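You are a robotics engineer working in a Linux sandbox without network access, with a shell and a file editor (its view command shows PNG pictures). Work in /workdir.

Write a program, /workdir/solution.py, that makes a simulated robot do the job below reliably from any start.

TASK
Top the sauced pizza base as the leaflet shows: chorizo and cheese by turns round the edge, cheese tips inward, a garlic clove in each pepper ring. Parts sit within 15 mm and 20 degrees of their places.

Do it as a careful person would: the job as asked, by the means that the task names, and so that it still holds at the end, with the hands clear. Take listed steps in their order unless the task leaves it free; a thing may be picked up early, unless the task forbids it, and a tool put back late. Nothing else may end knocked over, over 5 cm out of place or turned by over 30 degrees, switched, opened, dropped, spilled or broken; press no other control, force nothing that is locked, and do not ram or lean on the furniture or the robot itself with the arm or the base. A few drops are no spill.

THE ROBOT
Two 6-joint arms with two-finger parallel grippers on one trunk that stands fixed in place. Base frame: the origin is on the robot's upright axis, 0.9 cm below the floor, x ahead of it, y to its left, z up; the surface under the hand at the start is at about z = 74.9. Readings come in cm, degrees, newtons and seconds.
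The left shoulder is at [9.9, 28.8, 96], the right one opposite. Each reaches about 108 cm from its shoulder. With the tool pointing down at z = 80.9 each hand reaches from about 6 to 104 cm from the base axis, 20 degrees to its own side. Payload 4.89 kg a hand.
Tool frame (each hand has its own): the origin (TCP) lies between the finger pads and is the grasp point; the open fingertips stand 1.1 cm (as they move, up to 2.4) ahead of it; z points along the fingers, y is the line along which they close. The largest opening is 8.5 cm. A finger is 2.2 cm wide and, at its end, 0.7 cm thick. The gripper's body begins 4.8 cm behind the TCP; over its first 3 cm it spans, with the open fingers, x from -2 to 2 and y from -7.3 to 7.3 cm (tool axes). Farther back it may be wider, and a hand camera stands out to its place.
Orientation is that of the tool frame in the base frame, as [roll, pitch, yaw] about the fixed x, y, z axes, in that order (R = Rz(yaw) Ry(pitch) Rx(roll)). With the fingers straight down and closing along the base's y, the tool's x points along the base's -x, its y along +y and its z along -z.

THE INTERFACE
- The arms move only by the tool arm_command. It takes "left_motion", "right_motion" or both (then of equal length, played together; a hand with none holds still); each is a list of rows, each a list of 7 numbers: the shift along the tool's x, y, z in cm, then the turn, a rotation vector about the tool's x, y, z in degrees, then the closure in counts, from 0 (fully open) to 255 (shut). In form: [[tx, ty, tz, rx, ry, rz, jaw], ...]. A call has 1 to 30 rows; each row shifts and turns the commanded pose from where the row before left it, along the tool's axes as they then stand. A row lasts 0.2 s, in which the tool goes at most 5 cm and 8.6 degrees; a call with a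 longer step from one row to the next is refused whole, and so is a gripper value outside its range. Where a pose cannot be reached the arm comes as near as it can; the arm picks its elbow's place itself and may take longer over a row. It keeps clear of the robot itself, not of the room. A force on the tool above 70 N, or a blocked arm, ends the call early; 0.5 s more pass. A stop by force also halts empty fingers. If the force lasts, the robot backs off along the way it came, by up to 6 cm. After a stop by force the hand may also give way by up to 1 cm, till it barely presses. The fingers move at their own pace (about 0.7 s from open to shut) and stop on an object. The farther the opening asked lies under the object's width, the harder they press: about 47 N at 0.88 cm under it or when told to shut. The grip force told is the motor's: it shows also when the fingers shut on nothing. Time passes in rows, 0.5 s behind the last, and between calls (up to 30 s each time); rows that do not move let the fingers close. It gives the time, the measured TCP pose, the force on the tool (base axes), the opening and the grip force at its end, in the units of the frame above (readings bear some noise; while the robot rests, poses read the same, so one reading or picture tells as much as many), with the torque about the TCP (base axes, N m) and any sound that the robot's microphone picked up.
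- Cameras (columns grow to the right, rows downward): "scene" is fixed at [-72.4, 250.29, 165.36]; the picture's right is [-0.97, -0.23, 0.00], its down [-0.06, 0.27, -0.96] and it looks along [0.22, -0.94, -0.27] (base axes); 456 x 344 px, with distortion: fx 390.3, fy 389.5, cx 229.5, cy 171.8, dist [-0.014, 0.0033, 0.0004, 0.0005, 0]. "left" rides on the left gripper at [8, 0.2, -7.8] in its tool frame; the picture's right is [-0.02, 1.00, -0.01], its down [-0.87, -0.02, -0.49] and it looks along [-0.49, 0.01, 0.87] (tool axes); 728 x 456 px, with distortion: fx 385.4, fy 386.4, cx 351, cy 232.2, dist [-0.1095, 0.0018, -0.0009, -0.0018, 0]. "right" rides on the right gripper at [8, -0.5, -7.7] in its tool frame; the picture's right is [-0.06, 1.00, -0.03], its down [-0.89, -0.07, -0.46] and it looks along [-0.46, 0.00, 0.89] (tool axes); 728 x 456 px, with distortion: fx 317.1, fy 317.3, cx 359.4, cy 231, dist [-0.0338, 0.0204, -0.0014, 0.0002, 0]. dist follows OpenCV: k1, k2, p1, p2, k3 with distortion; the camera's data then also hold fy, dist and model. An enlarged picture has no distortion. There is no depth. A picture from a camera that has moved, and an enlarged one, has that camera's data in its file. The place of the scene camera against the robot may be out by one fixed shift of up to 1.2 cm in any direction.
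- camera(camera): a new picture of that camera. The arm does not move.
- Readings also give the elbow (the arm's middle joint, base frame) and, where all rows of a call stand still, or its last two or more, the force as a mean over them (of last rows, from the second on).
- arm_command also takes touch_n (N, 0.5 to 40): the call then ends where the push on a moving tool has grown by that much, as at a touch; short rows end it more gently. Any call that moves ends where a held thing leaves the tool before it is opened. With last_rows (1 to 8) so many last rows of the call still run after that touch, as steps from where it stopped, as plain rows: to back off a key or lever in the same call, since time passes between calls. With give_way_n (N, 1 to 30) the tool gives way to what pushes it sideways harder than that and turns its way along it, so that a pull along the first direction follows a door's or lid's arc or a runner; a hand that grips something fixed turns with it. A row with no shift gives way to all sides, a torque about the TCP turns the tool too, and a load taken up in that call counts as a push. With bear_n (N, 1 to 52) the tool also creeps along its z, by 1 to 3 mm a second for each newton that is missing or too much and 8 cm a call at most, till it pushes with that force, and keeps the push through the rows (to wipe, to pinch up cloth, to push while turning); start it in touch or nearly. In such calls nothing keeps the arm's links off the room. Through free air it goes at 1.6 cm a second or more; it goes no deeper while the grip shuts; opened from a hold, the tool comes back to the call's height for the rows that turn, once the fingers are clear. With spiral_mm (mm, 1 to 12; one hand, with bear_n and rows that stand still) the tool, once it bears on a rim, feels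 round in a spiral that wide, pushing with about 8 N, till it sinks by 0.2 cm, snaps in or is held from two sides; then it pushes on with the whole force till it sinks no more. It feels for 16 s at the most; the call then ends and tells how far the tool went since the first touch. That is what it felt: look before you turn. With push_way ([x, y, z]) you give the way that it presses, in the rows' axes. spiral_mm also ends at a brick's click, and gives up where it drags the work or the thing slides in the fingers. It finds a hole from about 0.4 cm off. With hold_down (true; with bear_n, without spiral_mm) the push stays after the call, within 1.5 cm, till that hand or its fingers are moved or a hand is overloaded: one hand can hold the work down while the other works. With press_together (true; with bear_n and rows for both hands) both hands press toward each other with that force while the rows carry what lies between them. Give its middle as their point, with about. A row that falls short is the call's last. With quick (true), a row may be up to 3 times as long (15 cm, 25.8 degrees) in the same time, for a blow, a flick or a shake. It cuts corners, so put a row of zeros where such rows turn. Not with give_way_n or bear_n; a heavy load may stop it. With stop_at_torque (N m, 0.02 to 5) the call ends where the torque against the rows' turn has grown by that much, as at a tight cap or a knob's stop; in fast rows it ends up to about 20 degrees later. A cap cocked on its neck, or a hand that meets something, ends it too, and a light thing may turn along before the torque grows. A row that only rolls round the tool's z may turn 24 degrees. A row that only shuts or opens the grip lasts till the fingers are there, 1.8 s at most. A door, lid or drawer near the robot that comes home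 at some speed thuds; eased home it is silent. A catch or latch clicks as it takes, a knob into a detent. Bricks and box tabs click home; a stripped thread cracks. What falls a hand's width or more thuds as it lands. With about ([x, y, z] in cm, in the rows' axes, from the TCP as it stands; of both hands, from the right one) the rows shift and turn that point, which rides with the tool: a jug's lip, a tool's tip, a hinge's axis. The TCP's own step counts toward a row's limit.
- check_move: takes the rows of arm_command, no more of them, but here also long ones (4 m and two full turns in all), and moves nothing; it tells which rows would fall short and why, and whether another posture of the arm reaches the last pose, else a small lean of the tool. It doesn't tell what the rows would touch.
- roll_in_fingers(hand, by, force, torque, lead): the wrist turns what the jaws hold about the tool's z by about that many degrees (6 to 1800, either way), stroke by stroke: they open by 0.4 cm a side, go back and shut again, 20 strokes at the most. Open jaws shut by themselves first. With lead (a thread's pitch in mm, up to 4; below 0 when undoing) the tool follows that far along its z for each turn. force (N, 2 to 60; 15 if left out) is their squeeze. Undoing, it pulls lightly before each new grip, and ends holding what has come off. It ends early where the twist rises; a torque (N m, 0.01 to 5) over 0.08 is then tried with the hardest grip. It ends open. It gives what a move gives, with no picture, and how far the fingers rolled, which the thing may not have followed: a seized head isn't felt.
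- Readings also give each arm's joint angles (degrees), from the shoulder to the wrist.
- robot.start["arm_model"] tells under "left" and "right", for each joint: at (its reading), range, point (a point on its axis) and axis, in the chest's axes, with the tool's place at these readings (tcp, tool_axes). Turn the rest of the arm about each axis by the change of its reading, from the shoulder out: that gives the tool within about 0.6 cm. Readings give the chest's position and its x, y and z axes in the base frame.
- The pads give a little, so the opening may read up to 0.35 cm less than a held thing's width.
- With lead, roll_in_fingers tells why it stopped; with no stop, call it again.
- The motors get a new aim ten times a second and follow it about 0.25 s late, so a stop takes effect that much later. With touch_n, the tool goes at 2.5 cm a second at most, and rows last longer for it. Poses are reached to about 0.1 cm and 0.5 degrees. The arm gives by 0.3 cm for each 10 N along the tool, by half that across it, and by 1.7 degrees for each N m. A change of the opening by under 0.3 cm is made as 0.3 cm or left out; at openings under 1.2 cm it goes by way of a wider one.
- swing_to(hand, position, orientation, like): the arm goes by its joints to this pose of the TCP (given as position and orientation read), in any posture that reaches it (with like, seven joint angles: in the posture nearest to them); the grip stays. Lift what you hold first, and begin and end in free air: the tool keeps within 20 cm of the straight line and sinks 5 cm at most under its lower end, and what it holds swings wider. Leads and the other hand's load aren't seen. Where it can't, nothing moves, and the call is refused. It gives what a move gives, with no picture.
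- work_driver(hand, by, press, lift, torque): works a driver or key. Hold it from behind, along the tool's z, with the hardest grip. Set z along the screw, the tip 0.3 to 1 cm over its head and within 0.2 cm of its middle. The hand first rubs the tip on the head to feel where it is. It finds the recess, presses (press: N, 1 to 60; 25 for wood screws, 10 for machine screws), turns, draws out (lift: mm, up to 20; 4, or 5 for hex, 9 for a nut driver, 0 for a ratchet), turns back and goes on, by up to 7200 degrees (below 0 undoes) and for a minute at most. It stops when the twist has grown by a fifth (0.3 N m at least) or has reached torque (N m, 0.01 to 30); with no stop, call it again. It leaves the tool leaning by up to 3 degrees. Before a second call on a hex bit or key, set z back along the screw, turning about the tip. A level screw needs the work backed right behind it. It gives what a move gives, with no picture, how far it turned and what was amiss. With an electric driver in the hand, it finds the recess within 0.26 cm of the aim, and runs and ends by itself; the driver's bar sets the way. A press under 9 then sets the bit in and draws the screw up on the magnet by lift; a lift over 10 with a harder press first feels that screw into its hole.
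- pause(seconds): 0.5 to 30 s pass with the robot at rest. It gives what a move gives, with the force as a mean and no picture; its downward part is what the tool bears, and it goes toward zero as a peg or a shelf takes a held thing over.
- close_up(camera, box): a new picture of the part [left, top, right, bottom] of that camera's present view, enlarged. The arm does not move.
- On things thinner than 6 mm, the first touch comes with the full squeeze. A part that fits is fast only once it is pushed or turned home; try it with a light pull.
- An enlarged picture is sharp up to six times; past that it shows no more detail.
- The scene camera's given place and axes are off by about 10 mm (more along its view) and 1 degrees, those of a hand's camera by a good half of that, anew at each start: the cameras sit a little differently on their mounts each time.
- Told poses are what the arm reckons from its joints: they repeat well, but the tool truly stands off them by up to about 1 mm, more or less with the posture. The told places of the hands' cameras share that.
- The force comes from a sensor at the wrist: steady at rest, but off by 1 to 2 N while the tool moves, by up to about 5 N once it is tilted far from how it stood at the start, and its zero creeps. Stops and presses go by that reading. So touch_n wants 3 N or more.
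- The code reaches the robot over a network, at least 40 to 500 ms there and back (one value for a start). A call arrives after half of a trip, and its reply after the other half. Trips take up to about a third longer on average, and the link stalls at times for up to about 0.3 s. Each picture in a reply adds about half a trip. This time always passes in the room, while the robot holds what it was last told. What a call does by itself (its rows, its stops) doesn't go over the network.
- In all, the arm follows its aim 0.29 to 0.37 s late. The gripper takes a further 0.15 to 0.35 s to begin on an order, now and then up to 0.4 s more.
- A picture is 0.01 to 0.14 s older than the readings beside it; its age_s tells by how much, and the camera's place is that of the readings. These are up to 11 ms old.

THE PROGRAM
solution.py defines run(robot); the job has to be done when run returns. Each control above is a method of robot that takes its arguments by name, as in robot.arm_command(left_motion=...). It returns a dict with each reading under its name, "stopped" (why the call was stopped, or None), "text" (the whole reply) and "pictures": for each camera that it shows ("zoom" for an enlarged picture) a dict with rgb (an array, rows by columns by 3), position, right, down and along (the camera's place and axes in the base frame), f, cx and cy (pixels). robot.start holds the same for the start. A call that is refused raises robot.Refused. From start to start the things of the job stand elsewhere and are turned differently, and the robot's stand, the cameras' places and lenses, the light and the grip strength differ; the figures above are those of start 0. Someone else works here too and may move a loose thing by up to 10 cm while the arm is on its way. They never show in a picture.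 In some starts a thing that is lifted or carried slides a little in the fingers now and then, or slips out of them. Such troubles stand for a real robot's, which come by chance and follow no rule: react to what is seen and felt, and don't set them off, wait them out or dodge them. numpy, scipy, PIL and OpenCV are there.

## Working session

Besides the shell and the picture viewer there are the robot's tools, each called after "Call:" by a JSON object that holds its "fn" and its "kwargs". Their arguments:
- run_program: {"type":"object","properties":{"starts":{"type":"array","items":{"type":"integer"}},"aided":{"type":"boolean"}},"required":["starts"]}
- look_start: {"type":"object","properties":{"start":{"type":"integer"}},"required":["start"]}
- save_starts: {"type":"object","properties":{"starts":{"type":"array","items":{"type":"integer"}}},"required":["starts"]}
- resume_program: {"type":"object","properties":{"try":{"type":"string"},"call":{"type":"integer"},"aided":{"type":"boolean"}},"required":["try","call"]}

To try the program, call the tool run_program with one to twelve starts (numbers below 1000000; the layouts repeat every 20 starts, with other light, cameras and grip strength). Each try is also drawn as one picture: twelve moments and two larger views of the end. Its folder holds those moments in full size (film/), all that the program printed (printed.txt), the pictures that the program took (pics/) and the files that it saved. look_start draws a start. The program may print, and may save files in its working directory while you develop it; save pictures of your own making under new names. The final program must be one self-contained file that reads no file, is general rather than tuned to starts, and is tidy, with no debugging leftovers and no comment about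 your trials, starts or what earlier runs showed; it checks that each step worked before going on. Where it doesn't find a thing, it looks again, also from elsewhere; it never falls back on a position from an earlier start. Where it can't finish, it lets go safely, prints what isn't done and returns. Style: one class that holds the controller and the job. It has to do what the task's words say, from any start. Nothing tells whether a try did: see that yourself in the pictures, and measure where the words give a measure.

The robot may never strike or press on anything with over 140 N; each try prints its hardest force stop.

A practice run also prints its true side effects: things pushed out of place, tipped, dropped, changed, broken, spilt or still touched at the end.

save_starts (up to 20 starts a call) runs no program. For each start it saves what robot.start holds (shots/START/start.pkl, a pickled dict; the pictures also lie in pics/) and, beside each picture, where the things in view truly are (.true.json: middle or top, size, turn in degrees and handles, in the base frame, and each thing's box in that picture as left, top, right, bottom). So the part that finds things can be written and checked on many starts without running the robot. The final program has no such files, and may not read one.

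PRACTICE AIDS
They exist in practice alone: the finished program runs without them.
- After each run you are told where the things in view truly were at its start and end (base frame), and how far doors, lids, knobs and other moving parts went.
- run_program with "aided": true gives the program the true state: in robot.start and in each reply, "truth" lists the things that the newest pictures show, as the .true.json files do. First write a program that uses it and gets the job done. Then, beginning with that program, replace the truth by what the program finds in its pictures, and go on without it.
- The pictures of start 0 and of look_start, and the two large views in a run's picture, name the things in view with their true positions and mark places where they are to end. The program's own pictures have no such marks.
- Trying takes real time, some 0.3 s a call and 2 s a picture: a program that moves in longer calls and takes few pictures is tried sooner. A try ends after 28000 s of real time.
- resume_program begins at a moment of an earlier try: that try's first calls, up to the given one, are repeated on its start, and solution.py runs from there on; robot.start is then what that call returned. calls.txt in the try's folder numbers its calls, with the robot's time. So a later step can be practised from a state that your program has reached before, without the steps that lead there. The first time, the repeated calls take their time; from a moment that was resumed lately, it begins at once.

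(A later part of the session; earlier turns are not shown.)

```bash
cd /workdir/dev; cat p3_ctl.py
```

```text
# ---------------------------------------------------------------- the robot and its job

class PizzaTopper:
    """Drives both arms, keeps a model of the table, and lays the toppings one by one."""

    def __init__(self, robot):
        self.robot = robot
        self.reading = robot.start
        self.gap = dict.fromkeys(SIDE, WIDE_OPEN)
        self.camera_error = {hand: np.zeros(6) for hand in SIDE}
        self.grey = {camera: np.zeros(3) for camera in (*SIDE, "zoom")}
        self.mount = {}
        for hand in SIDE:
            position, axes = self.pose(hand)
            view = make_view(robot.start["pictures"], hand, hand, [])
            self.mount[hand] = (view, (view.eye - position) @ axes, view.axes @ axes)
        self.parked = set()
        self.table = NOMINAL_TABLE
        self.pizza = self.leaflet = self.drawn_crust = None
        self.boards, self.loose, self.places, self.order = [], [], [], []
        self.mistaken, self.doubted, self.failed_grasps = [], [], []
        self.holding = None
        self.searches = self.rolls = 0
        self.map_table()

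    # ------------------------------------------------------------ the arms

    def pose(self, hand):
        axes = Rotation.from_euler("xyz", self.reading[f"{hand}_orientation"], degrees=True).as_matrix()
        return np.array(self.reading[f"{hand}_position"], float), axes

    def posture(self, hand, position, axes):
        """How the arm stands at a tool pose: its heading, its wrist joints, and whether it gets there."""
        model = self.robot.start["arm_model"][hand]
        joints = np.array(model["point"]) + self.robot.start["chest position"]
        reach = np.linalg.norm(np.cross(np.diff(joints[2:5], axis=0), model["axis"][1]), axis=1).sum()
        sideways = (joints[5] - joints[0]) @ model["axis"][1]
        flange = np.subtract(model["tcp"], model["point"][5])
        length = abs(flange @ model["axis"][6])
        wrist = position - length * axes[:, 2]
        azimuth = bearing(wrist - joints[0]) - np.degrees(np.arcsin(sideways / max(apart(wrist, joints[0]), 20)))
        across = heading(azimuth + 90)
        forward = unit(np.cross(axes[:, 2], across))
        knee = wrist - forward * np.sqrt(flange @ flange - length ** 2)
        stretch = np.hypot((knee - joints[0]) @ heading(azimuth), knee[2] - joints[0, 2])
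        roll = np.degrees(np.arccos(np.clip(-axes[:, 0] @ forward, -1, 1)))
        return SimpleNamespace(azimuth=azimuth, roll=roll, stretch=stretch,
                               joints=np.array([wrist, knee, knee - sideways * across]),
                               spare=min(reach - 0.4 - stretch, stretch - 16))

    def reaches(self, hand, position, axes):
        posture = self.posture(hand, position, axes)
        return posture.spare > 0.3 and posture.roll < 160

    def within_reach(self, hand, position, axes):
        """The pose, shifted along the arm's heading till the arm gets there."""
        for _ in range(6):
            posture = self.posture(hand, position, axes)
            if posture.spare > -0.02:
                break
            position = position + heading(posture.azimuth) * posture.spare * np.sign(posture.stretch - 50)
        return position, axes

    def line(self, hand, start, end, step=4.0):
        """Poses from start to end, one for each row; the wrist keeps off its end stops."""
        def coordinates(position, axes):
            lean = swing(-UP, axes[:, 2])
            azimuth = self.posture(hand, position, axes).azimuth
            return np.r_[position, azimuth + wrap(bearing(turn(-lean) @ -axes[:, 0]) - azimuth), lean]

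        first, last = coordinates(*start), coordinates(*end)
        change = last - first
        rows = max(1, int(np.ceil(max(np.linalg.norm(change[:3]) / step, np.linalg.norm(change[3:]) / 7.0))))
        return [self.within_reach(hand, row[:3], tool_axes(row[3], row[4:]))
                for row in np.linspace(first, last, rows + 1)[1:]]

    def follow(self, hand, poses, **options):
        """Move through the poses; False where the robot stopped on the way."""
        position, axes = self.pose(hand)
        counts, rows = closure(self.gap[hand]), []
        for next_position, next_axes in poses:
            twist = Rotation.from_matrix(axes.T @ next_axes).as_rotvec(degrees=True)
            parts = int(max(np.linalg.norm(twist) / 8.5, np.linalg.norm(next_position - position) / 4.9)) + 1
            for part in range(parts):
                shift = (next_position - position) @ axes @ turn(twist * part / parts)
                rows.append([*(shift / parts).tolist(), *(twist / parts).tolist(), counts])
            position, axes = next_position, next_axes
        for first in range(0, len(rows), 30):
            self.reading = self.robot.arm_command(**{f"{hand}_motion": rows[first:first + 30]}, **options)
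            if self.reading["stopped"]:
                return False
        return True

    def set_gap(self, hand, gap):
        if gap != self.gap[hand]:
            self.gap[hand] = gap
            self.reading = self.robot.arm_command(**{f"{hand}_motion": [[0, 0, 0, 0, 0, 0, closure(gap)]] * 2})

    def intrusion(self, points):
        """How far the lowest of these points lies under the top of what stands on the table."""
        return (height_at(self.relief, points) - points[..., 2]).max(axis=-1)

    def hand_intrusion(self, hand, pose, gap, margin):
        position, axes = pose
        wrist = self.posture(hand, *pose).joints[:, None] + JOINT_SHELL
        return max(self.intrusion(position + hand_points(round(gap, 2), margin) @ axes.T),
                   self.intrusion(wrist.reshape(-1, 3)))

    def route(self, hand, goal):
        """The lowest way to the goal that clears everything: straight, or up, across and down."""
        start = self.pose(hand)

        def worst(poses, margin, headroom):
            return max(self.hand_intrusion(hand, pose, self.gap[hand], margin) for pose in poses) + headroom

        direct = self.line(hand, start, goal)
        best = (worst([start] + direct, 1.5, 2.0), direct)
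        lowest = max(start[0][2], goal[0][2])
        front = self.leaflet[0] - 12 if self.leaflet is not None else WORK_AREA[2]
        for z, limit in product(np.arange(lowest, max(lowest, self.table + 34) + 1, 1.5), (WORK_AREA[2], front)):
            if best[0] < 0:
                break
            first, last = (self.within_reach(hand, np.r_[position[:2], z], axes) for position, axes in (start, goal))
            bends = [(np.minimum(position, (limit, np.inf, np.inf)), axes)
                     for position, axes in (first, last) if position[0] > limit]
            stops = [start, first, *bends, last, goal]
            up, *across, down = (self.line(hand, *leg) for leg in zip(stops, stops[1:]))
            across = sum(across, [])
            risk = max(worst(across, 1.5, 2.0), worst(up + down, 0.1, -0.3))
            best = min(best, (risk, up + across + down), key=lambda way: way[0])
        return best[1]

    def travel(self, hand, goal):
        """Bring a hand to a pose through free air, with the other hand out of the way."""
        for other in SIDE.keys() - {hand}:
            self.park(other)
        self.parked.discard(hand)
        arrived = self.follow(hand, self.route(hand, goal) + [goal] * 2)
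        return arrived and np.linalg.norm(self.pose(hand)[0] - goal[0]) < 1.0

    def park(self, hand):
        if hand not in self.parked:
            self.parked.add(hand)
            self.follow(hand, self.route(hand, (np.array([42.0, 54.0 * SIDE[hand], 106.0]), tool_axes(0))))

    def lower(self, hand, goal):
        """Go straight to the goal below, slowly at the end, till a touch; tells the way left."""
        start = self.pose(hand)
        near = (goal[0] + 1.2 * unit(start[0] - goal[0]), goal[1])
        self.follow(hand, self.line(hand, start, near, 0.4) + self.line(hand, near, goal, 0.12), touch_n=4)
        return self.pose(hand)[0][2] - goal[0][2]

    def lift(self, hand, height=HOVER):
        position, axes = self.pose(hand)
        heights = [*np.linspace(0.3, 1.2, 3), *np.linspace(1.2, height, 4)[1:], height, height]
        return self.follow(hand, [(position + rise * UP, axes) for rise in heights])

    # ------------------------------------------------------------ the cameras

    def aim(self, hand, eye, target, yaw=0.0):
        """The tool pose that has the camera at `eye` and the target in view beside the fingers."""
        upright = tool_axes(yaw)
        axes = turn(swing(upright @ FREE_SIGHT, unit(np.subtract(target, eye)))) @ upright
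        return eye - axes @ self.mount[hand][1], axes

    def prepare(self, view):
        """The calibrated view, with what the fingers cover marked."""
        view = remounted(view, self.camera_error[view.hand])
        view.clear, view.grey = np.ones_like(view.clear), self.grey[view.camera]
        for corners in view.fingers:
            hide(view, corners, 2.0 if self.camera_error[view.hand].any() else 5.0)
        return view

    def look(self, hand, target=None, radius=4.5):
        """A new picture; with a target, an enlarged one of that radius round it."""
        position, axes = self.pose(hand)
        if target is None:
            camera, reply = hand, self.robot.camera(camera=hand)
        else:
            lens, offset, camera_axes = self.mount[hand]
            lens.told = (position + axes @ offset, camera_axes @ axes.T)
            lens = remounted(lens, self.camera_error[hand])
            size = np.array(lens.rgb.shape[1::-1])
            half = radius * lens.focal[1] / max((target - lens.eye) @ lens.axes[2], 1.0)
            half = size * np.clip(half / size[1], 0.07, 0.49)
            middle = np.clip(project(lens, target), half, size - 1 - half)
            box = [int(edge) for edge in (*(middle - half), *(middle + half))]
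            camera, reply = "zoom", self.robot.close_up(camera=hand, box=box)
        fingers = [position + np.array(list(product(*zip(*box)))) @ axes.T
                   for box in finger_boxes(min(self.reading[f"{hand}_finger_gap"], WIDE_OPEN))]
        return self.prepare(make_view(reply["pictures"], camera, hand, fingers))

    def look_from(self, hand, eye, target, yaw=0.0, radius=None):
        """A picture of the target from this place, or from as near to it as the hand gets."""
        self.gap[hand] = WIDE_OPEN
        for back in range(0, 40, 2):
            pose = self.aim(hand, eye - back * heading(-20.0 * SIDE[hand]), target, yaw)
            if self.posture(hand, *pose).spare > 2 and self.hand_intrusion(hand, pose, WIDE_OPEN, 1.5) < -3:
                break
        self.travel(hand, pose)
        return self.look(hand) if radius is None else self.look(hand, target, radius)

    def look_twice(self, hand, target):
        """Two enlarged pictures of a spot from well apart, along lines of sight that are free."""
        self.gap[hand] = WIDE_OPEN
        here, axes = self.pose(hand)
        spots = target + np.vstack([2.2 * COMPASS, np.zeros(3)])
        present = float(np.clip(bearing(-axes[:, 0]), -100, 100))
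        options = []
        for distance, slant, azimuth, yaw in product((24, 33, 42), (10, 22, 34), range(0, 360, 30),
                                                     (present, 0.0)):
            sight = heading(float(azimuth)) * np.sin(np.radians(slant)) + UP * np.cos(np.radians(slant))
            pose = self.aim(hand, target + distance * sight, target, yaw)
            lean = tilt(pose[1])
            if lean < 40 and self.reaches(hand, *pose) and self.hand_intrusion(hand, pose, WIDE_OPEN, 1.5) < -3:
                blocked = (self.intrusion(spots[:, None] + np.arange(2.0, distance)[:, None] * sight) > 0).mean()
                cost = 60 * blocked + 0.4 * distance + 0.1 * lean + 0.4 * abs(slant - 22) + 0.03 * abs(yaw - present)
                options.append((cost, sight, pose))
        if len(options) < 2:
            return []
        pair = min(combinations(options, 2),
                   key=lambda two: two[0][0] + two[1][0] + 250 * max(0, two[0][1] @ two[1][1] - 0.8))
        views = []
        for _, _, pose in sorted(pair, key=lambda option: np.linalg.norm(option[2][0] - here)):
            self.travel(hand, pose)
            views.append(self.look(hand, target, 6.5))
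        return views

    # ------------------------------------------------------------ the model of the table

    def laid(self):
        return [place.piece for place in self.places if place.piece]

    def map_table(self):
        """Draw how high things stand: `ground` without the toppings, `relief` with them."""
        def cells(points):
            return np.round((points[:, :2] - WORK_AREA[:2]) * RELIEF_DENSITY).astype(np.int32)

        def add(loops, height):
            covered = cv2.fillPoly(np.zeros(relief.shape, np.uint8), loops, 1) > 0
            relief[covered] = np.maximum(relief[covered], height)

        grid = level_grid(WORK_AREA, self.table, RELIEF_DENSITY)
        relief = grid[..., 2].copy()
        for board in self.boards:
            add([cells(board)], self.table + BOARD_HEIGHT)
        if self.pizza is not None:
            pan = np.interp(apart(grid, self.pizza.centre) / self.pizza.scale, *zip(*PAN_PROFILE), right=0)
            relief = np.maximum(relief, self.table + pan * self.pizza.scale)
        self.ground = relief.copy()
        if self.leaflet is not None:
            away, width = heading(self.leaflet[3]), self.leaflet[4]
            depth = (grid - self.leaflet[:3]) @ away
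            beside = abs((grid - self.leaflet[:3]) @ np.cross(away, UP)) > width / 2 + 0.2
            slope = np.radians(LEAFLET_SLOPE)
            height = np.clip((depth + 0.4) * np.tan(slope), 0, LEAFLET_LENGTH * width * np.sin(slope) + 0.5)
            relief = np.maximum(relief, self.table + np.where(depth > 0.46 * width, 100, height * ~beside))
        for piece in self.laid() + [piece for piece in self.loose if piece.score > SURE]:
            body = body_points(piece, self.pizza.scale)
            hole = cells(piece.centre + self.pizza.scale * RING_HOLE @ piece.axes.T)
            add([cv2.convexHull(cells(body))[:, 0]] + [hole] * (piece.kind in RINGS), body[:, 2].max())
        self.relief = relief

    def sweep(self, shift):
        """Pictures of the whole table and of what stands behind it."""
        views = []
        for hand in sorted(SIDE, key=self.parked.__contains__):
            for x, y, ahead, inward in SWEEP:
                eye = np.array([x, y * SIDE[hand], NOMINAL_TABLE + 40]) + np.multiply(shift, (1, SIDE[hand], 1))
                views.append(self.look_from(hand, eye, eye + (ahead, -inward * SIDE[hand], -40)))
            if self.leaflet is not None:
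                views += self.look_beside_leaflet(hand)
        return views

    def look_beside_leaflet(self, hand):
        corner = on_leaflet(self.leaflet, (-0.5 * SIDE[hand], 0))
        frame = np.array([heading(self.leaflet[3]), heading(self.leaflet[3] + 90 * SIDE[hand]), UP])
        return [self.look_from(hand, corner + eye @ frame, corner + (11, 7, 0) @ frame)
                for eye in ((-7, 3, 33), (-3, 17, 30))]

    def free_spot(self, spots):
        """Of these points on a flat top, the one with the most free room round it, or None."""
        circles = np.arange(0.0, 8.1, 0.5)[:, None, None] * heading(np.arange(0.0, 360.0, 6.0))
        room = [np.r_[self.intrusion(spot + circles) > 0.3, True].argmax() for spot in spots]
        return spots[int(np.argmax(room))] if max(room, default=0) > 7 else None

    def spots_before_pan(self):
        centre = np.r_[self.pizza.centre[:2], self.table]
        return [centre + turn(UP * self.leaflet[3]) @ (-back, aside * side, 0)
                for aside, side, back in product(range(0, 22, 3), (-1, 1), (22, 25, 28))]

    def touch_table(self):
        """Find the table's height with the fingertips at a bare spot."""
        hand = "right"
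        spot = self.free_spot(self.spots_before_pan())
        if spot is None:
            return
        self.gap[hand] = 1.5
        level, axes = spot + UP * fingertip(self.gap[hand]), tool_axes(0)
        if not self.travel(hand, (level + UP * HOVER, axes)):
            return
        self.lower(hand, (level + UP * 0.9, axes))
        if not self.follow(hand, self.line(hand, self.pose(hand), (level - UP * 0.9, axes), 0.07), touch_n=3):
            self.table = self.pose(hand)[0][2] - fingertip(self.gap[hand]) + 0.03
        self.lift(hand)

    def balance(self, views):
        """Take the bare table's colour as grey for each camera that took these views."""
        grid = level_grid((40, -55, 100, 55), self.table, 1)
        bare = self.intrusion(grid[:, :, None] + 1.5 * COMPASS) < 0.1
        for camera in {view.camera for view in views}:
            seen = [sample(view, grid) for view in views if view.camera == camera]
            colours = np.vstack([log_colour(colours[clear & bare]) for colours, clear in seen])
            if len(colours):
                self.grey[camera][:] = np.median(colours, axis=0)

    def take_stock(self, views):
        """Find the leaflet, the boards and the loose toppings in views of the whole table."""
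        leaflet = find_leaflet(views, self.table)
        if leaflet is not None:
            self.leaflet = leaflet
        for view in views:
            hide(view, leaflet_corners(self.leaflet), 0.3)
        self.boards = find_boards(views, self.table, self.pizza)
        self.map_table()
        self.balance(views)
        self.loose = find_toppings(views, self.pizza, self.ground, self.laid())
        for piece, ghost in product(self.loose, self.mistaken):
            if piece.kind == ghost.kind and apart(piece.centre, ghost.centre) < 1.0:
                piece.score *= 0.5
        self.map_table()

    def survey(self):
        """Find the pizza base and the leaflet, calibrate the cameras and map the table."""
        views, of_pan = [], []
        for shift in SWEEP_SHIFTS:
            views += self.sweep(shift)
            sauce, self.leaflet = spot_sauce(views, self.table + SAUCE_HEIGHT), find_leaflet(views, self.table)
            if sauce is not None and self.leaflet is not None:
                break
        else:
            raise RuntimeError("the pizza base or the leaflet is nowhere to be seen")
        self.map_table()
        for hand in reversed(SIDE):
            views += self.look_beside_leaflet(hand)
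            for offset, yaw in CALIBRATION_VIEWS:
                eye = sauce[0] + np.multiply(offset, (1, SIDE[hand], 1))
                of_pan.append(self.look_from(hand, eye, sauce[0], yaw * SIDE[hand]))
        for touched in (False, True):
            *sauce, self.camera_error = calibrate(views + of_pan, *sauce, self.table if touched else None)
            self.pizza = SimpleNamespace(centre=sauce[0], scale=sauce[1] / SAUCE_RADIUS, yaw=self.leaflet[3])
            self.table = sauce[0][2] - SAUCE_HEIGHT * self.pizza.scale
            self.take_stock([self.prepare(view) for view in views])
            if not touched:
                self.touch_table()

    def read_leaflet(self):
        hand, width = "right", self.leaflet[4]
        facing = unit(UP * 0.8 - heading(self.leaflet[3]))
        middle, from_above = on_leaflet(self.leaflet, [(0.05, 0.46), LEAFLET_DISCS[-1]])
        self.order = read_order(self.look_from(hand, middle + 42 * facing, middle, radius=0.33 * width), self.leaflet)
        view = self.look_from(hand, from_above + 32 * facing, from_above, radius=0.13 * width)
        self.places, self.drawn_crust = read_pattern(view, self.leaflet)

    def locate_pizza(self):
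        """Measure where the base stands and how it is turned; gives the pictures taken for it."""
        hand = min(SIDE, key=self.parked.__contains__)
        centre, radius = self.pizza.centre, SAUCE_RADIUS * self.pizza.scale
        for _ in range(3):
            views = [self.look_from(hand, centre + (-7, aside * SIDE[hand], 41), centre, radius=1.27 * radius)
                     for aside in (-7, 9)]
            if all(sauce_in_place(view, centre, radius, 1.5) for view in views):
                break
            sauce = spot_sauce([self.look(hand)], centre[2])
            if sauce is not None:
                centre = sauce[0]
        centre = centre_sauce(views, centre, radius)
        if centre is None:
            raise RuntimeError("the pizza base is nowhere to be seen")
        ridge = centre + UP * CRUST_HEIGHT * self.pizza.scale + radius * CRUST_BAND
        waves = sum(crust_waves(*sample(view, ridge)) for view in views)
        yaw = crust_turn(waves, self.drawn_crust, self.pizza.yaw)
        spin = turn(UP * (yaw - self.pizza.yaw))
        for piece in self.laid():
            piece.centre, piece.axes = centre + spin @ (piece.centre - self.pizza.centre), spin @ piece.axes
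        self.pizza.centre, self.pizza.yaw = centre, yaw
        self.map_table()
        self.balance(views)
        return views
```

```bash
cd /workdir/dev; cat p4_job.py
```

```text
    def fit(self, guess, views, search):
        return fit_topping(guess, views, self.pizza, self.ground, search)

    def examine(self, guess):
        """Measure a topping and its loose neighbours from near by; None where it isn't there."""
        hand = max(SIDE, key=lambda hand: SIDE[hand] * guess.centre[1] + 16 * (hand not in self.parked))
        views = self.look_twice(hand, guess.centre)
        if not views:
            return None
        for index, other in enumerate(self.loose):
            if all(sample(view, body_points(other, self.pizza.scale)[None])[1].all() for view in views):
                self.loose[index] = self.fit(other, views, "thorough")
        piece = self.fit(guess, views, "thorough")
        return piece if piece.score > SURE else None

    def still_there(self, hand, piece):
        """Whether a topping lies as measured; a doubt that a second measuring has settled doesn't count."""
        if any(matches(piece, earlier, 0.25) for earlier in self.doubted):
            return True
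        seen = self.fit(piece, [self.look(hand, piece.centre)], "level")
        if seen.score > SEEN and matches(seen, piece, 0.45):
            return True
        self.doubted.append(piece)
        return False

    # ------------------------------------------------------------ picking and placing

    def rate_hold(self, hand, pose, width):
        """The cost of holding something at this tool pose, and the free room beside the fingers."""
        lean = tilt(pose[1])
        if lean > 55 or not (self.reaches(hand, *pose) and self.reaches(hand, *above(pose))):
            return np.inf, 0
        cost = (lean / 14) ** 2 + 0.03 * self.posture(hand, *pose).roll
        for room, price in ROOM_COSTS:
            depth = self.hand_intrusion(hand, pose, width + room, room / 2)
            if depth < 0:
                return cost + price, room
        return (cost + 120 + 100 * depth if depth < 1.3 else np.inf), room

    def plan(self, piece, goals):
        """The cheapest hand and grasp that take the topping to one of the goals, or None."""
        best, lowest = None, np.inf
        for grasp, hand in product(grasps(piece.kind, self.pizza.scale), SIDE):
            if grasp.cost >= lowest:
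                break
            pick = (piece.centre + piece.axes @ grasp.position, piece.axes @ grasp.axes)
            cost, pick_room = self.rate_hold(hand, pick, grasp.width)
            cost += grasp.cost + 5 * (hand in self.parked) + max(0, -15 - SIDE[hand] * piece.centre[1])
            cost += 40 * sum(apart(position, pick[0]) < 2 and abs(axes[:, 1] @ pick[1][:, 1]) > 0.93
                             for position, axes in self.failed_grasps)
            for goal in goals:
                if cost + goal.cost < lowest:
                    put = (goal.centre + goal.axes @ grasp.position, goal.axes @ grasp.axes)
                    put_cost, put_room = self.rate_hold(hand, put, grasp.width)
                    if cost + goal.cost + put_cost < lowest:
                        lowest = cost + goal.cost + put_cost
                        best = SimpleNamespace(hand=hand, grasp=grasp, goal=goal, cost=lowest,
                                               pick=pick, pick_room=pick_room, put=put, put_room=put_room)
        return best

    def misses(self, piece):
        return sum(apart(position, piece.centre) < 2.5 for position, _ in self.failed_grasps)

    def holds(self, plan):
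        """Whether the hand has the topping, by feel or else by sight."""
        hand, grasp = plan.hand, plan.grasp
        if self.reading[f"{hand}_grasp_force"] > 1.0:
            return True
        position, axes = self.pose(hand)
        axes = axes @ grasp.axes.T
        held = SimpleNamespace(kind=plan.goal.kind, centre=position - axes @ grasp.position, axes=axes)
        seen = self.fit(held, [self.look(hand, held.centre, 3.5)], "level")
        return seen.score > SEEN and apart(seen.centre, held.centre) < 0.9

    def pick_up(self, piece, plan):
        """Take the topping and lift it; False where it has moved or the grasp missed."""
        hand, grasp = plan.hand, plan.grasp
        room = max(plan.pick_room, 0.45)
        self.gap[hand] = loose_gap(grasp, room + 1.0)
        if self.travel(hand, above(plan.pick)):
            if not self.still_there(hand, piece):
                return False
            self.set_gap(hand, loose_gap(grasp, room))
            if self.lower(hand, plan.pick) < 0.3:
                if not self.still_there(hand, piece):
                    self.lift(hand)
                    return False
                self.set_gap(hand, grasp.width - SQUEEZE[piece.kind] * (1 + 0.25 * min(self.misses(piece), 3)))
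                if abs(wrap(piece.roll, 180)) > 45 and self.reading[f"{hand}_grasp_force"] < 1.0:
                    self.set_gap(hand, self.gap[hand] - 0.3 * self.pizza.scale)
                self.holding = plan
                self.lift(hand)
                if self.holds(plan):
                    return True
                self.put_down(plan, plan.pick, room)
            else:
                self.lift(hand)
        self.failed_grasps.append(plan.pick)
        return False

    def put_down(self, plan, pose, room):
        """Lower what the hand holds to the pose, or onto what stops it earlier, and let go."""
        hand = plan.hand
        if self.lower(hand, pose) > 0.1:
            position, axes = self.pose(hand)
            self.follow(hand, [(position + 0.1 * UP, axes)] * 2)
        self.set_gap(hand, loose_gap(plan.grasp, np.clip(0.6 * room, 0.2, 0.7)))
        self.holding = None
        self.lift(hand)

    def carry(self, plan, pose):
        """Bring what the hand holds over the pose; False where it slipped out or didn't get there."""
        for _ in range(3):
            arrived = self.travel(plan.hand, above(pose))
            if not self.holds(plan):
                self.holding = None
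                return False
            if arrived:
                return True
        return False

    def overturned(self, piece):
        return abs(piece.roll) > 45 and self.rolls < MOST_ROLLS

    def roll_over(self, piece):
        """Roll a clove onto its proper face under the fingertips; False where it has no room for that."""
        radius, gap = 0.63 * self.pizza.scale, 0.3
        foot = np.r_[piece.centre[:2], height_at(self.ground, piece.centre)]
        way = np.sign(piece.roll) * heading(bearing(piece.axes[:, 0]) + 90)
        arc = way * radius * np.radians(min(abs(piece.roll), 140))
        start = foot + UP * (2 * radius + fingertip(gap)) - arc / 2
        if np.ptp(height_at(self.relief, foot + arc / 2 + np.linspace(0, 3, 7)[:, None, None] * COMPASS)) > 0.1:
            return False
        for hand, twin in product(sorted(SIDE, key=self.parked.__contains__), (0, 180)):
            axes = tool_axes(wrap(bearing(way), 180) + twin)
            first, last = (start + 0.4 * UP, axes), (start + 2 * arc, axes)
            if all(self.rate_hold(hand, pose, gap)[0] < 30 for pose in (first, last)):
                self.gap[hand] = gap
                self.rolls += 1
                if self.travel(hand, above(first)) and self.lower(hand, first) < 0.2:
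                    self.follow(hand, [self.pose(hand)] * 6, bear_n=3)
                    here = self.pose(hand)
                    self.follow(hand, self.line(hand, here, (here[0] + 2 * arc, axes), 0.11), bear_n=3)
                    piece.centre = piece.centre + arc
                self.lift(hand)
                return True
        return False

    # ------------------------------------------------------------ the job

    def goal(self, place, spin=0):
        """Where the place's topping belongs; a clove goes in the middle of its ring."""
        yaw = self.pizza.yaw + place.angle
        offset = (place.radius - INSET[place.kind]) * heading(yaw) + UP * THICKNESS[place.kind] / 2
        centre = self.pizza.centre + self.pizza.scale * offset
        for ring in self.places:
            if place.kind == "garlic" and ring.kind in RINGS and ring.angle == place.angle and ring.piece:
                centre[:2] = ring.piece.centre[:2]
        return SimpleNamespace(kind=place.kind, centre=centre, axes=turn(UP * (yaw + spin)), place=place, cost=0)

    def open_places(self, kind):
        return [place for place in self.places if place.kind == kind and not place.piece]

    def plan_transfer(self, piece):
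        """A plan to lay the topping in an open place, or on a free spot from where that is easier."""
        kind = piece.kind
        goals = [self.goal(place, spin) for place in self.open_places(kind) for spin in range(0, 360, SYMMETRY[kind])]
        direct = None if self.overturned(piece) else self.plan(piece, goals)
        spot = self.free_spot(self.spots_before_pan())
        if spot is None or direct and direct.cost < REGRASP_COST + 15:
            return direct
        rests = []
        for yaw in range(0, SYMMETRY[kind], 60):
            rest = SimpleNamespace(kind=kind, centre=spot + UP * THICKNESS[kind] * self.pizza.scale / 2,
                                   axes=turn(UP * yaw), place=None)
            onward = self.plan(rest, goals)
            if onward:
                rest.cost = REGRASP_COST + onward.cost
                rests.append(rest)
        return self.plan(piece, rests + ([direct.goal] if direct else []))

    def check_topping(self, guess, views):
        """See how a topping lies, and book it to its place or with the loose ones."""
        def place_of(piece):
            return next((place for place in self.open_places(piece.kind)
                         if matches(piece, self.goal(place), PLACE_TOLERANCE) and not self.overturned(piece)), None)

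        piece = self.fit(guess, views, "level")
        if piece.score < SURE or not place_of(piece):
            piece = self.examine(piece if piece.score > SEEN else guess)
        if piece and place_of(piece):
            place_of(piece).piece = piece
        elif piece:
            self.loose.append(piece)
        self.map_table()

    def transfer(self, piece):
        """Take a topping toward its place; whatever goes wrong, the model shows what is left to do."""
        self.map_table()
        if self.overturned(piece) and self.roll_over(piece):
            self.loose.append(piece)
            return
        plan = self.plan_transfer(piece)
        if plan is None:
            self.failed_grasps.append((piece.centre, np.zeros((3, 3))))
        if plan is None or not self.pick_up(piece, plan):
            self.loose.append(piece)
            return
        hand, goal, radius = plan.hand, plan.goal, SAUCE_RADIUS * self.pizza.scale
        if self.carry(plan, plan.put) and (
                not goal.place or sauce_in_place(self.look(hand), self.pizza.centre, radius, 0.7)):
            self.put_down(plan, plan.put, plan.put_room)
            self.set_gap(hand, loose_gap(plan.grasp, 3.0))
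            self.check_topping(goal, [self.look(hand, goal.centre)])
        elif self.holding and self.carry(plan, plan.pick):
            self.put_down(plan, plan.pick, plan.pick_room)
            self.loose.append(piece)
            self.inspect()
        elif self.holding:
            raise RuntimeError("the arm is blocked")
        else:
            self.search()

    def search(self):
        """Look the whole table over again, from other places than the last time."""
        self.searches += 1
        self.take_stock(self.sweep(SWEEP_SHIFTS[self.searches % len(SWEEP_SHIFTS)]))

    def next_topping(self, kind):
        """Take a topping of this kind off the list of loose ones and measure it; None if none is left."""
        def rank(piece):
            on_pan = piece.score > SURE and apart(piece.centre, self.pizza.centre) < PAN_RADIUS * self.pizza.scale
            misses = sum(apart(position, piece.centre) < 2.5 for position, _ in self.failed_grasps)
            return piece.score + on_pan - 0.05 * misses

        def could_be(piece):
            return piece.kind == kind or piece.score < SURE and {piece.kind, kind} == {"cheese", "garlic"}

        for _ in range(4):
            guess = max(filter(could_be, self.loose), key=rank, default=None)
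            if guess is None:
                break
            self.loose = [piece for piece in self.loose if piece is not guess]
            piece = self.examine(SimpleNamespace(kind=kind, centre=guess.centre, axes=guess.axes))
            if piece:
                return piece
            self.mistaken.append(guess)
        return None

    def lay(self, kind):
        """Fill the places of one of the leaflet's steps."""
        fruitless = 0
        for _ in range(8 + 3 * len(self.open_places(kind))):
            if not self.open_places(kind) or fruitless > len(SWEEP_SHIFTS):
                break
            piece = self.next_topping(kind)
            fruitless = 0 if piece else fruitless + 1
            if piece:
                self.transfer(piece)
            else:
                self.search()

    def inspect(self):
        """Measure the base and all that lies on it again."""
        views = self.locate_pizza()
        for place in self.places:
            if place.piece:
                piece, place.piece = place.piece, None
                self.check_topping(piece, views)

    def work(self):
        for hand in SIDE:
            self.park(hand)
        self.survey()
        self.read_leaflet()
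        self.locate_pizza()
        for kind in self.order + 2 * self.order:
            if self.open_places(kind):
                self.lay(kind)
                self.inspect()

    def finish(self):
        """Set down what is still held, clear the hands and tell what isn't done."""
        if self.holding:
            position, axes = self.pose(self.holding.hand)
            self.put_down(self.holding, (np.r_[position[:2], self.table + 2], axes), 1.0)
        for hand in SIDE:
            self.park(hand)
        missing = [place.kind for place in self.places if not place.piece]
        if missing or not self.places:
            print("Not done; still to be laid:", ", ".join(missing) or "all toppings")
        else:
            print("The pizza is topped as the leaflet shows.")


def run(robot):
    topper = PizzaTopper(robot)
    try:
        topper.work()
    except (RuntimeError, robot.Refused) as trouble:
        print("Stopped:", trouble)
    topper.finish()
```

```bash
cd /workdir/dev; cat devlog.py; cat mk.sh lg.sh; cat ge.py; cat gset.py; cat t24.py
```

```text
import pickle, time, traceback
NAME={'chorizo slice':'chorizo','sheep cheese piece':'cheese','garlic clove':'garlic','green pepper ring':'green ring','yellow pepper ring':'yellow ring'}
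LIMIT=950
Base=PizzaTopper
def f1(a): return '('+' '.join('%.1f'%x for x in a)+')'
def f2(a): return '('+' '.join('%.2f'%x for x in a)+')'
def tl(axes): return np.degrees(np.arccos(np.clip(abs(axes[2,2]),0,1)))
class PizzaTopper(Base):
    def __init__(s, robot):
        s.T=[]; s.log=[]; s.tag='survey'; s.t0=time.time(); s.now=[]; s.out=open('log.txt','w'); s.n=0; s.ev=[]; s.maxgrip=0; s.maxf=0; s.fits=[]
        class Wrap:
            start=robot.start; Refused=robot.Refused
            def __getattr__(w,n):
                def f(**k):
                    r=getattr(robot,n)(**k); s.n+=1; s.note(r)
                    if s.n==LIMIT: raise RuntimeError('call limit')
                    if 'bear_n' in k: s.say('  bear',f2(r['left_position']),f1(r['left_force']),f2(r['right_position']),f1(r['right_force']))
                    if n=='arm_command':
                        s.maxgrip=max(s.maxgrip,r['left_grasp_force'],r['right_grasp_force']); s.maxf=max(s.maxf,*(np.linalg.norm(r[h+'_force']) for h in SIDE))
                        if r['stopped']: s.say('  STOP',r['stopped'][:140])
                    return r
                return f
        super().__init__(Wrap()); s.note(robot.start)
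    def say(s,*a): print(f'[{s.n}/{len(s.log)}]',*a,file=s.out,flush=True)
    def event(s,*a): s.say('!!',*a); s.ev.append(f'{a[0]}@{s.n}')
    def note(s,r):
        s.now=r.get('truth') or []
        for t in s.now:
            if not any(u['name']==t['name'] and np.linalg.norm(np.subtract(u['centre'],t['centre']))<.5 for u in s.T): s.T.append(dict(t,seen=len(s.log)))
    def true(s,p):
        c=[t for t in s.now if NAME.get(t['name'])==p.kind and apart(t['centre'],p.centre)<4]
        if not c: return ''
        t=min(c,key=lambda t:apart(t['centre'],p.centre))
        return 'true-me %s yaw %.0f tilt %.0f'%(f2(t['centre']-p.centre),wrap(t['yaw']-bearing(p.axes[:,0]),SYMMETRY[p.kind]),t['tilt'])
    def look(s,hand,target=None,radius=4.5):
        v=super().look(hand,target,radius); v.index=len(s.log)
        s.log.append(dict(hand=hand,tag=s.tag,fingers=v.fingers,P=None if target is None else list(target),truth=s.now,n=s.n)); return v
    def travel(s,hand,goal):
        ok=super().travel(hand,goal)
        if not ok and not s.reading['stopped']: s.event('short',hand,f1(goal[0]),f1(s.pose(hand)[0]),s.reading[hand+'_joint angles'],s.reading['text'][-260:].replace('\n',' '))
        return ok
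    def fit(s,g,views,search):
        p=super().fit(g,views,search); s.fits.append((SimpleNamespace(kind=g.kind,centre=g.centre.copy(),axes=g.axes.copy()),[v.index for v in views],search,SimpleNamespace(**vars(p))))
        s.say('  fit',search,len(views),p.kind,f1(p.centre),'d',f2(p.centre-g.centre),'yaw %.0f (%.0f) tilt %.0f score %.2f'%(bearing(p.axes[:,0]),wrap(bearing(p.axes[:,0])-bearing(g.axes[:,0]),SYMMETRY[p.kind]),tl(p.axes),p.score),'roll %.0f'%p.roll if p.kind=='garlic' else '',s.true(p)); return p
    def examine(s,g):
        p=super().examine(g)
        if p is None: s.event('notthere',g.kind,f1(g.centre))
        return p
    def plan_transfer(s,piece):
        t=time.process_time(); p=super().plan_transfer(piece)
        if p is None: s.event('noplan',piece.kind,f1(piece.centre)); return p
        s.say('PLAN',piece.kind,p.hand,'to',p.goal.place.angle if p.goal.place else 'REST','cost %.0f grasp %.0f dir %.0f w %.2f rooms %.2f %.2f leans %.0f %.0f t %.1f'%(p.cost,p.grasp.cost,bearing(p.grasp.axes[:,1])%180,p.grasp.width,p.pick_room,p.put_room,tl(p.pick[1]),tl(p.put[1]),time.process_time()-t))
        if not p.goal.place: s.ev.append(f'rest@{s.n}')
        return p
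    def set_gap(s,hand,gap):
        super().set_gap(hand,gap)
        if s.grip_force(hand)>.5: s.say('  gap ask %.2f got %.2f F %.1f'%(gap,s.reading[hand+'_finger_gap'],s.grip_force(hand)))
    def grip_force(s,hand): return s.reading[hand+'_grasp_force']
    def holds(s,plan):
        ok=super().holds(plan); s.say('  holds',ok,'F %.1f'%s.grip_force(plan.hand))
        if not ok: s.event('lost',plan.goal.kind,f1(s.pose(plan.hand)[0]))
        return ok
    def still_there(s,hand,piece):
        ok=super().still_there(hand,piece)
        if not ok: s.event('doubt',piece.kind)
        return ok
    def roll_over(s,piece):
        ok=super().roll_over(piece); s.event('roll',ok); return ok
    def lower(s,hand,goal):
        left=super().lower(hand,goal)
        if abs(left)>.08 or s.reading['stopped']: s.say('  lower left %.2f'%left,f1(s.reading[hand+'_force']))
        if left>.25 and s.places: s.event('touch')
        return left
    def check_topping(s,g,views):
        n=len(s.laid()); super().check_topping(g,views)
        if len(s.laid())==n and getattr(g,'place',1): s.event('off',g.kind)
    def take_stock(s,views):
        super().take_stock(views); s.say('STOCK',' '.join('%s(%.0f,%.0f)%.2f'%(p.kind[:3],*p.centre[:2],p.score) for p in s.loose))
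    def search(s): s.event('search'); super().search()
    def inspect(s):
        s.say('INSPECT'); super().inspect()
    def locate_pizza(s):
        c=s.pizza.centre; v=super().locate_pizza(); s.say('PIZZA',f2(s.pizza.centre),s.pizza.yaw,'k %.3f table %.2f'%(s.pizza.scale,s.table))
        if apart(c,s.pizza.centre)>.4: s.event('panmoved')
        return v
    def work(s):
        try:
            super().work()
            s.tag='final'; s.final=s.locate_pizza()
            k=s.pizza.scale; g=level_grid((-16,-16,16,16),0,14)[::-1,::-1].transpose(1,0,2)*k@turn(UP*s.pizza.yaw).T+s.pizza.centre+UP*.8
            cv2.imwrite('top.png',sample(s.final[0],g)[0][...,::-1])
            if s.now:
                worst=[]
                for pl in s.places:
                    yaw=s.pizza.yaw+pl.angle; c=s.pizza.centre+k*pl.radius*heading(yaw)
                    m=[t for t in s.now if NAME.get(t['name'])==pl.kind and apart(t['centre'],c)<3]
                    if not m: m=[t for t in s.T if NAME.get(t['name'])==pl.kind and apart(t['centre'],c)<3][-1:]
                    worst.append((apart(m[0]['centre'],c),abs(wrap(m[0]['yaw']-yaw,SYMMETRY[pl.kind]))*(pl.kind!='chorizo'),m[0]['tilt']) if m else (9,0,0))
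                print('TRUE worst',f2(np.max(worst,axis=0)))
        except Exception: s.say(traceback.format_exc()); raise
        finally:
            pickle.dump(dict(T=s.T,log=s.log,fits=s.fits,**{n:getattr(s,n) for n in ('camera_error','grey','table','pizza','leaflet','boards','loose','places','order','drawn_crust')}),open('data.pkl','wb'))
            print('grip %.1f force %.1f real %.0fs'%(s.maxgrip,s.maxf,time.time()-s.t0),' '.join(s.ev[:30]))
cd /workdir/dev; cat p[0-9]_*.py "$@" > ../solution.py; python3 -c "exec(open('/workdir/solution.py').read())"
# usage: lg.sh run from to [width]
awk -F'[][/]' -v a=$2 -v b=$3 '$2>=a && $2<=b' /workdir/runs/$1/log.txt | sed 's/  */ /g' | cut -c1-${4:-190} | head -${5:-60}
from off import *
env,C=pickle.load(open('/tmp/gset.pkl','rb'))
def unpack(v): return SimpleNamespace(**{**vars(v),'rgb':v.rgb.astype(np.float32)})
def one(i):
    c=C[i]; return fit_topping(c['g'],[unpack(v) for v in c['views']],*env[c['run']],c['search'])
def evaluate(show=True,step=1):
    I=list(range(0,len(C),step))
    with Pool(2) as p: F=p.map(one,I,8)
    bad=[]
    for key in (('thorough',2),('level',1),('level',2)):
        S=[(C[i],f) for i,f in zip(I,F) if (C[i]['search'],len(C[i]['views']))==key and C[i]['t'] and C[i]['t']['tilt']<20]
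        X=np.array([[apart(f.centre,c['t']['centre']),abs(yerr(f,c['t'])),abs(f.roll),f.raw,f.score] for c,f in S])
        b=(X[:,0]>.4)|(X[:,1]>12)|(X[:,2]>40); bad+=[x for x,y in zip(S,b) if y]
        print(key,len(X),'bad',b.sum(),'pos',np.percentile(X[:,0],[50,95]),'yaw',np.percentile(X[:,1],[50,95]),'roll',np.percentile(X[:,2],[50,95]),'raw',np.percentile(X[:,3],[0,5,50]),'score',np.percentile(X[:,4],[0,5,50]))
    print('rolled',' '.join('%d:%.0f/%.2f'%(C[i]['t']['tilt'],f.roll,f.raw) for i,f in zip(I,F) if C[i]['t'] and C[i]['t']['tilt']>20))
    print('unknown',np.sort([f.score for i,f in zip(I,F) if not C[i]['t'] and f.score>.1]))
    if show:
        ims=[]
        for c,f in bad+[(C[i],f) for i,f in zip(I,F) if not C[i]['t'] and .15<f.score<.3]:
            for v in c['views']:
                im=cv2.resize(draw(unpack(v),f,env[c['run']][0].scale,2.2),(190,190)); cv2.putText(im,'%s %d %.2f r%.0f'%(c['run'][9:],c['idx'],f.score,f.roll),(2,14),0,.45,(255,255,0)); ims.append(im)
        if ims: save('t.png',sheet(ims[:32],8,190,190))
    return F
if __name__=='__main__':
    if len(sys.argv)==1: evaluate()
    for a in sys.argv[1:]:
        old=dict(Q); Q.update(eval('dict(%s)'%a)); print('==',a); evaluate(False); Q.update(old)
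"garlic test set -> gset.pkl"
from off import *
def pack(v):
    v.rgb=v.rgb.astype(np.uint8); return v
def one(d):
    s=restore(d); out=[]; s.boards=s.boards[:2]; s.loose=[]; s.places=[]; s.map_table(); seen={}
    env=(s.pizza,s.ground)
    if not hasattr(s,'fits') or not s.fits:
        for t in pieces(s):
            if 'garlic' in t['name'] and len(near(s,t))>1:
                out.append(dict(run=d[14:],idx=0,search='thorough',t=t,g=SimpleNamespace(kind='garlic',centre=np.array(t['centre'])+(.2,-.2,0),axes=np.eye(3)),views=[pack(v) for v in near(s,t)]))
        return d[14:],env,out
    for g,idx,search,p in s.fits:
        if g.kind!='garlic': continue
        T=[t for t in s.log[idx[-1]]['truth'] if 'garlic' in t['name'] and np.linalg.norm(t['centre']-g.centre)<1]
        t=T[0] if T else None
        key=(search,len(idx),round(g.centre[0]/2),round(g.centre[1]/2),round(g.centre[2]/2))
        seen[key]=seen.get(key,0)+1
        if seen[key]>(1 if len(idx)==2 and search=='level' or not t else 3): continue
        out.append(dict(run=d[14:],idx=idx[0],search=search,t=t,g=SimpleNamespace(kind='garlic',centre=g.centre,axes=g.axes),old=p.score,views=[pack(s.view(s.log[i])) for i in idx]))
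    return d[14:],env,out
R=pmap(one,RUNS+sorted(glob.glob('/workdir/runs/009*')+glob.glob('/workdir/runs/018*')))
env={r:e for r,e,_ in R}; C=sum([o for _,_,o in R],[])
pickle.dump((env,C),open('/tmp/gset.pkl','wb'))
import collections
print(collections.Counter((c['search'],len(c['views']),c['t'] and c['t']['tilt']>20) for c in C))
from off import *
env,C=pickle.load(open('/tmp/gset.pkl','rb'))
print({v.rgb.shape for c in C for v in c['views']})
for c in C:
    for v in c['views']:
        m=project(v,c['g'].centre); h=4.2*v.focal[0]/np.linalg.norm(v.eye-c['g'].centre)
        a=np.clip(m-h,0,np.array(v.rgb.shape[1::-1])-8).astype(int); b=np.maximum(m+h,a+8).astype(int)
        v.rgb=v.rgb[a[1]:b[1],a[0]:b[0]].copy(); v.clear=v.clear[a[1]:b[1],a[0]:b[0]].copy(); v.centre=v.centre-a
pickle.dump((env,C),open('/tmp/gset2.pkl','wb'))
```

```bash
cd /workdir/dev; cat off.py; ls -la /tmp/*.pkl; cat gx.py | head -80; echo ------; cat shp.py | head -100
```

```text
import sys,time,json,glob,pickle
from geo import load,loadrun,sheet,save
exec(''.join(open(f).read() for f in sorted(glob.glob('/workdir/dev/p[0-9]_*.py'))))
np.set_printoptions(precision=2,suppress=True,linewidth=200)
NAME={'chorizo slice':'chorizo','sheep cheese piece':'cheese','garlic clove':'garlic','green pepper ring':'green ring','yellow pepper ring':'yellow ring'}
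def yawof(p): return bearing(p.axes[:,0])
def tiltof(p): return np.degrees(np.arccos(np.clip(p.axes[2,2],-1,1)))
def yerr(p,t): return 0 if p.kind=='chorizo' else wrap(yawof(p)-t['yaw'],90 if p.kind in RINGS else 360)
class Fake:
    def __init__(s,n): s.start=pickle.load(open(f'/workdir/shots/{n%20}/start.pkl','rb'))
def restore(d):
    D=pickle.load(open(d+'/data.pkl','rb'))
    s=PizzaTopper(Fake(int(d.split('start')[-1])))
    for k,v in D.items(): setattr(s,k,v)
    fs=[f for f in sorted(glob.glob(d+'/pics/*.png'),key=lambda f:int(f.split('/')[-1].split('_')[0])) if '/000_' not in f]
    assert 0<=len(fs)-len(s.log)<2,(len(fs),len(s.log))
    for f,l in zip(fs,s.log): l['file']=f
    def view(l):
        cam='zoom' if 'zoom' in l['file'] else l['hand']
        return s.prepare(make_view({cam:load(l['file'])},cam,l['hand'],l['fingers']))
    s.view=view
    if 'zoom' not in s.grey or not s.grey['zoom'].any():
        s.grey['zoom']=np.zeros(3); loose,s.loose=s.loose,[]; places,s.places=s.places,[]; s.map_table(); s.loose=loose; s.places=places
        L=[l for l in s.log if 'zoom' in l['file'] and l.get('P') is not None and apart(l['P'],s.pizza.centre)<1][:2]
        s.grey['zoom'][:]=s.grey['right']; s.balance([view(l) for l in L])
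    return s
def put(s,hand,pose):
    s.reading=dict(s.reading); s.reading[hand+'_position']=pose[0]; s.reading[hand+'_orientation']=Rotation.from_matrix(pose[1]).as_euler('xyz',degrees=True)
def pieces(s): return [t for t in s.T if t['name'] in NAME]
def alltruth(s,d):
    "add pieces known from the saved start of the same layout"
    n=int(d.split('start')[-1])%20
    for f in glob.glob(f'/workdir/shots/{n}/pics/*.true.json'):
        J=json.load(open(f)); J=J if isinstance(J,list) else J.get('things',J)
        base=min(t['foot_top_z'][0] for t in J if t['tilt']==0) if J else 0
        for t in J:
            if not any(u['name']==t['name'] and apart(u['centre'],t['centre'])<1.5 for u in s.T): s.T.append(dict(t,other=True))
from multiprocessing import Pool
cv2.setNumThreads(1)
def pmap(f,ds):
    with Pool(2) as p: return p.map(f,ds,1)
RUNS=sorted(glob.glob('/workdir/runs/00[78]_*'))
def near(s,t): return [s.view(l) for l in s.log if l['tag']=='near' and apart(l['P'],t['centre'])<.1]
def draw(v,p,k,r=4.,col=(0,0,255),im=None):
    im=v.rgb.astype(np.uint8) if im is None else im
    ax=p.axes@turn((getattr(p,'roll',0),0,0)); mid=p.centre+ax[:,2]*EDGE_HEIGHT[p.kind]*k
    if p.kind=='garlic': parts=[mid+rims(p.kind,k,ax[None],(v.eye-mid)[None])[0][0]]
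    else: b=body_points(p,k); n=len(b)//2; parts=[b[:n],b[n:]]
    for part in parts: cv2.polylines(im,[(project(v,part)*16).astype(np.int32)],True,col,1,cv2.LINE_AA,4)
    c=project(v,p.centre); h=int(r*v.focal[0]/np.linalg.norm(v.eye-p.centre))
    return cv2.getRectSubPix(im,(2*h,2*h),tuple(map(float,c)))
def setgrey(s):
    s.loose=[]; s.places=[]; s.map_table()
    grid=level_grid((40,-55,100,55),s.table,.5); bare=height_at(s.ground,grid)<s.table+.1
    for h in SIDE:
        c=[sample(s.view(l),grid) for l in s.log[:12] if l['hand']==h]
        s.grey[h]=np.median(np.vstack([log_colour(a)[b&bare] for a,b in c]),axis=0)
-rw-r--r-- 1 agent agent 476578458 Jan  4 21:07 /tmp/gset.pkl
from off import *
env,C=pickle.load(open('/tmp/gset.pkl','rb'))
def unpack(v): return SimpleNamespace(**{**vars(v),'rgb':v.rgb.astype(np.float32)})
P=dict(s=.028,t=.10,even=1.,eps=3.,N=16,dens=36,cap=0.5)
@lru_cache(None)
def kernels(s,t,N):
    h=int(2.3*t)+1; y,x=np.mgrid[-h:h+1,-h:h+1]; out=[]
    for a in np.arange(N)*np.pi/N:
        u,w=(x*np.cos(a)+y*np.sin(a))/s,(y*np.cos(a)-x*np.sin(a))/t; g=np.exp(-w*w/2)
        pair=[]
        for f in (lambda u:u*np.exp(-u*u/2)/1.,lambda u:np.exp(-u*u/2)):
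            a1,a2=f(u)*g,f(u/2)*g
            m=u if not pair else 1
            k=a1/(a1*m).sum()-a2/(a2*m).sum(); pair.append(np.float32(k/np.linalg.norm(k)))
        out.append(pair)
    return out
def energy(view,centre,P=P,reach=2.6):
    d=P['dens']; area=np.r_[centre[:2]-reach,centre[:2]+reach]
    col,clear=sample(view,level_grid(area,centre[2],d)); g=log_colour(col)@np.float32([.2,.5,.3])
    E=np.array([np.hypot(cv2.filter2D(g,-1,o),P['even']*cv2.filter2D(g,-1,e)) for o,e in kernels(P['s']*d,P['t']*d,P['N'])])
    return col,clear,E,area
if __name__=='__main__':
    ims=[[],[]]
    for run,idx,k in (('018_start1',86,0),('018_start1',86,1),('018_start1',70,0),('018_start1',84,0),('018_start7',124,0),('018_start7',124,1),('018_start2',99,0)):
        c=[c for c in C if c['run']==run and c['idx']==idx][0]
        col,clear,E,_=energy(unpack(c['views'][k]),c['g'].centre)
        R=E**2/(E**2+(P['eps']*np.median(E))**2+(2*E.mean(0))**2)
        print(np.median(E))
        ims[0].append(col.astype(np.uint8)); ims[1].append(np.dstack([R.max(0)*300]*3).clip(0,255).astype(np.uint8))
    save('t.png',sheet(ims[0]+ims[1],7,225,225))
------
from cal import *
G={}
for s in (0,3,7):
    D=loadrun(f'../runs/005_start{s}'); x=np.load(f'cal{s}.npy'); k=x[3]/13.0
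    for l in D['log']:
        if l['tag']!='near': continue
        t=[t for t in D['T'] if t['centre']==l['P']][0]
        if t['tilt']>2: continue
        p=corr(load(l['file']),x[4:10] if l['hand']=='left' else x[10:])
        u,v=np.meshgrid(np.linspace(-3,3,301),np.linspace(-3,3,301)); a=np.radians(t['yaw'])
        c=np.array(t['centre']); 
        if 'garlic' not in t['name']: c[2]=t['foot_top_z'][1]
        im=samp(p,c+k*(u[...,None]*[np.cos(a),np.sin(a),0]-v[...,None]*np.array([-np.sin(a),np.cos(a),0])))
        G.setdefault(t['name'],[]).append(im)
pickle.dump(G,open('shapes.pkl','wb'))
ims=[]
for n,L in G.items():
    for im in [np.mean(L,0).astype(np.uint8)]+L[1::2][:5]:
        im=im.copy(); im[::50,::5]=[0,255,255]; im[::5,::50]=[0,255,255]; ims.append(im)
    while len(ims)%6: ims.append(ims[-1]*0)
save('t.png',sheet(ims,6,301,301))
```

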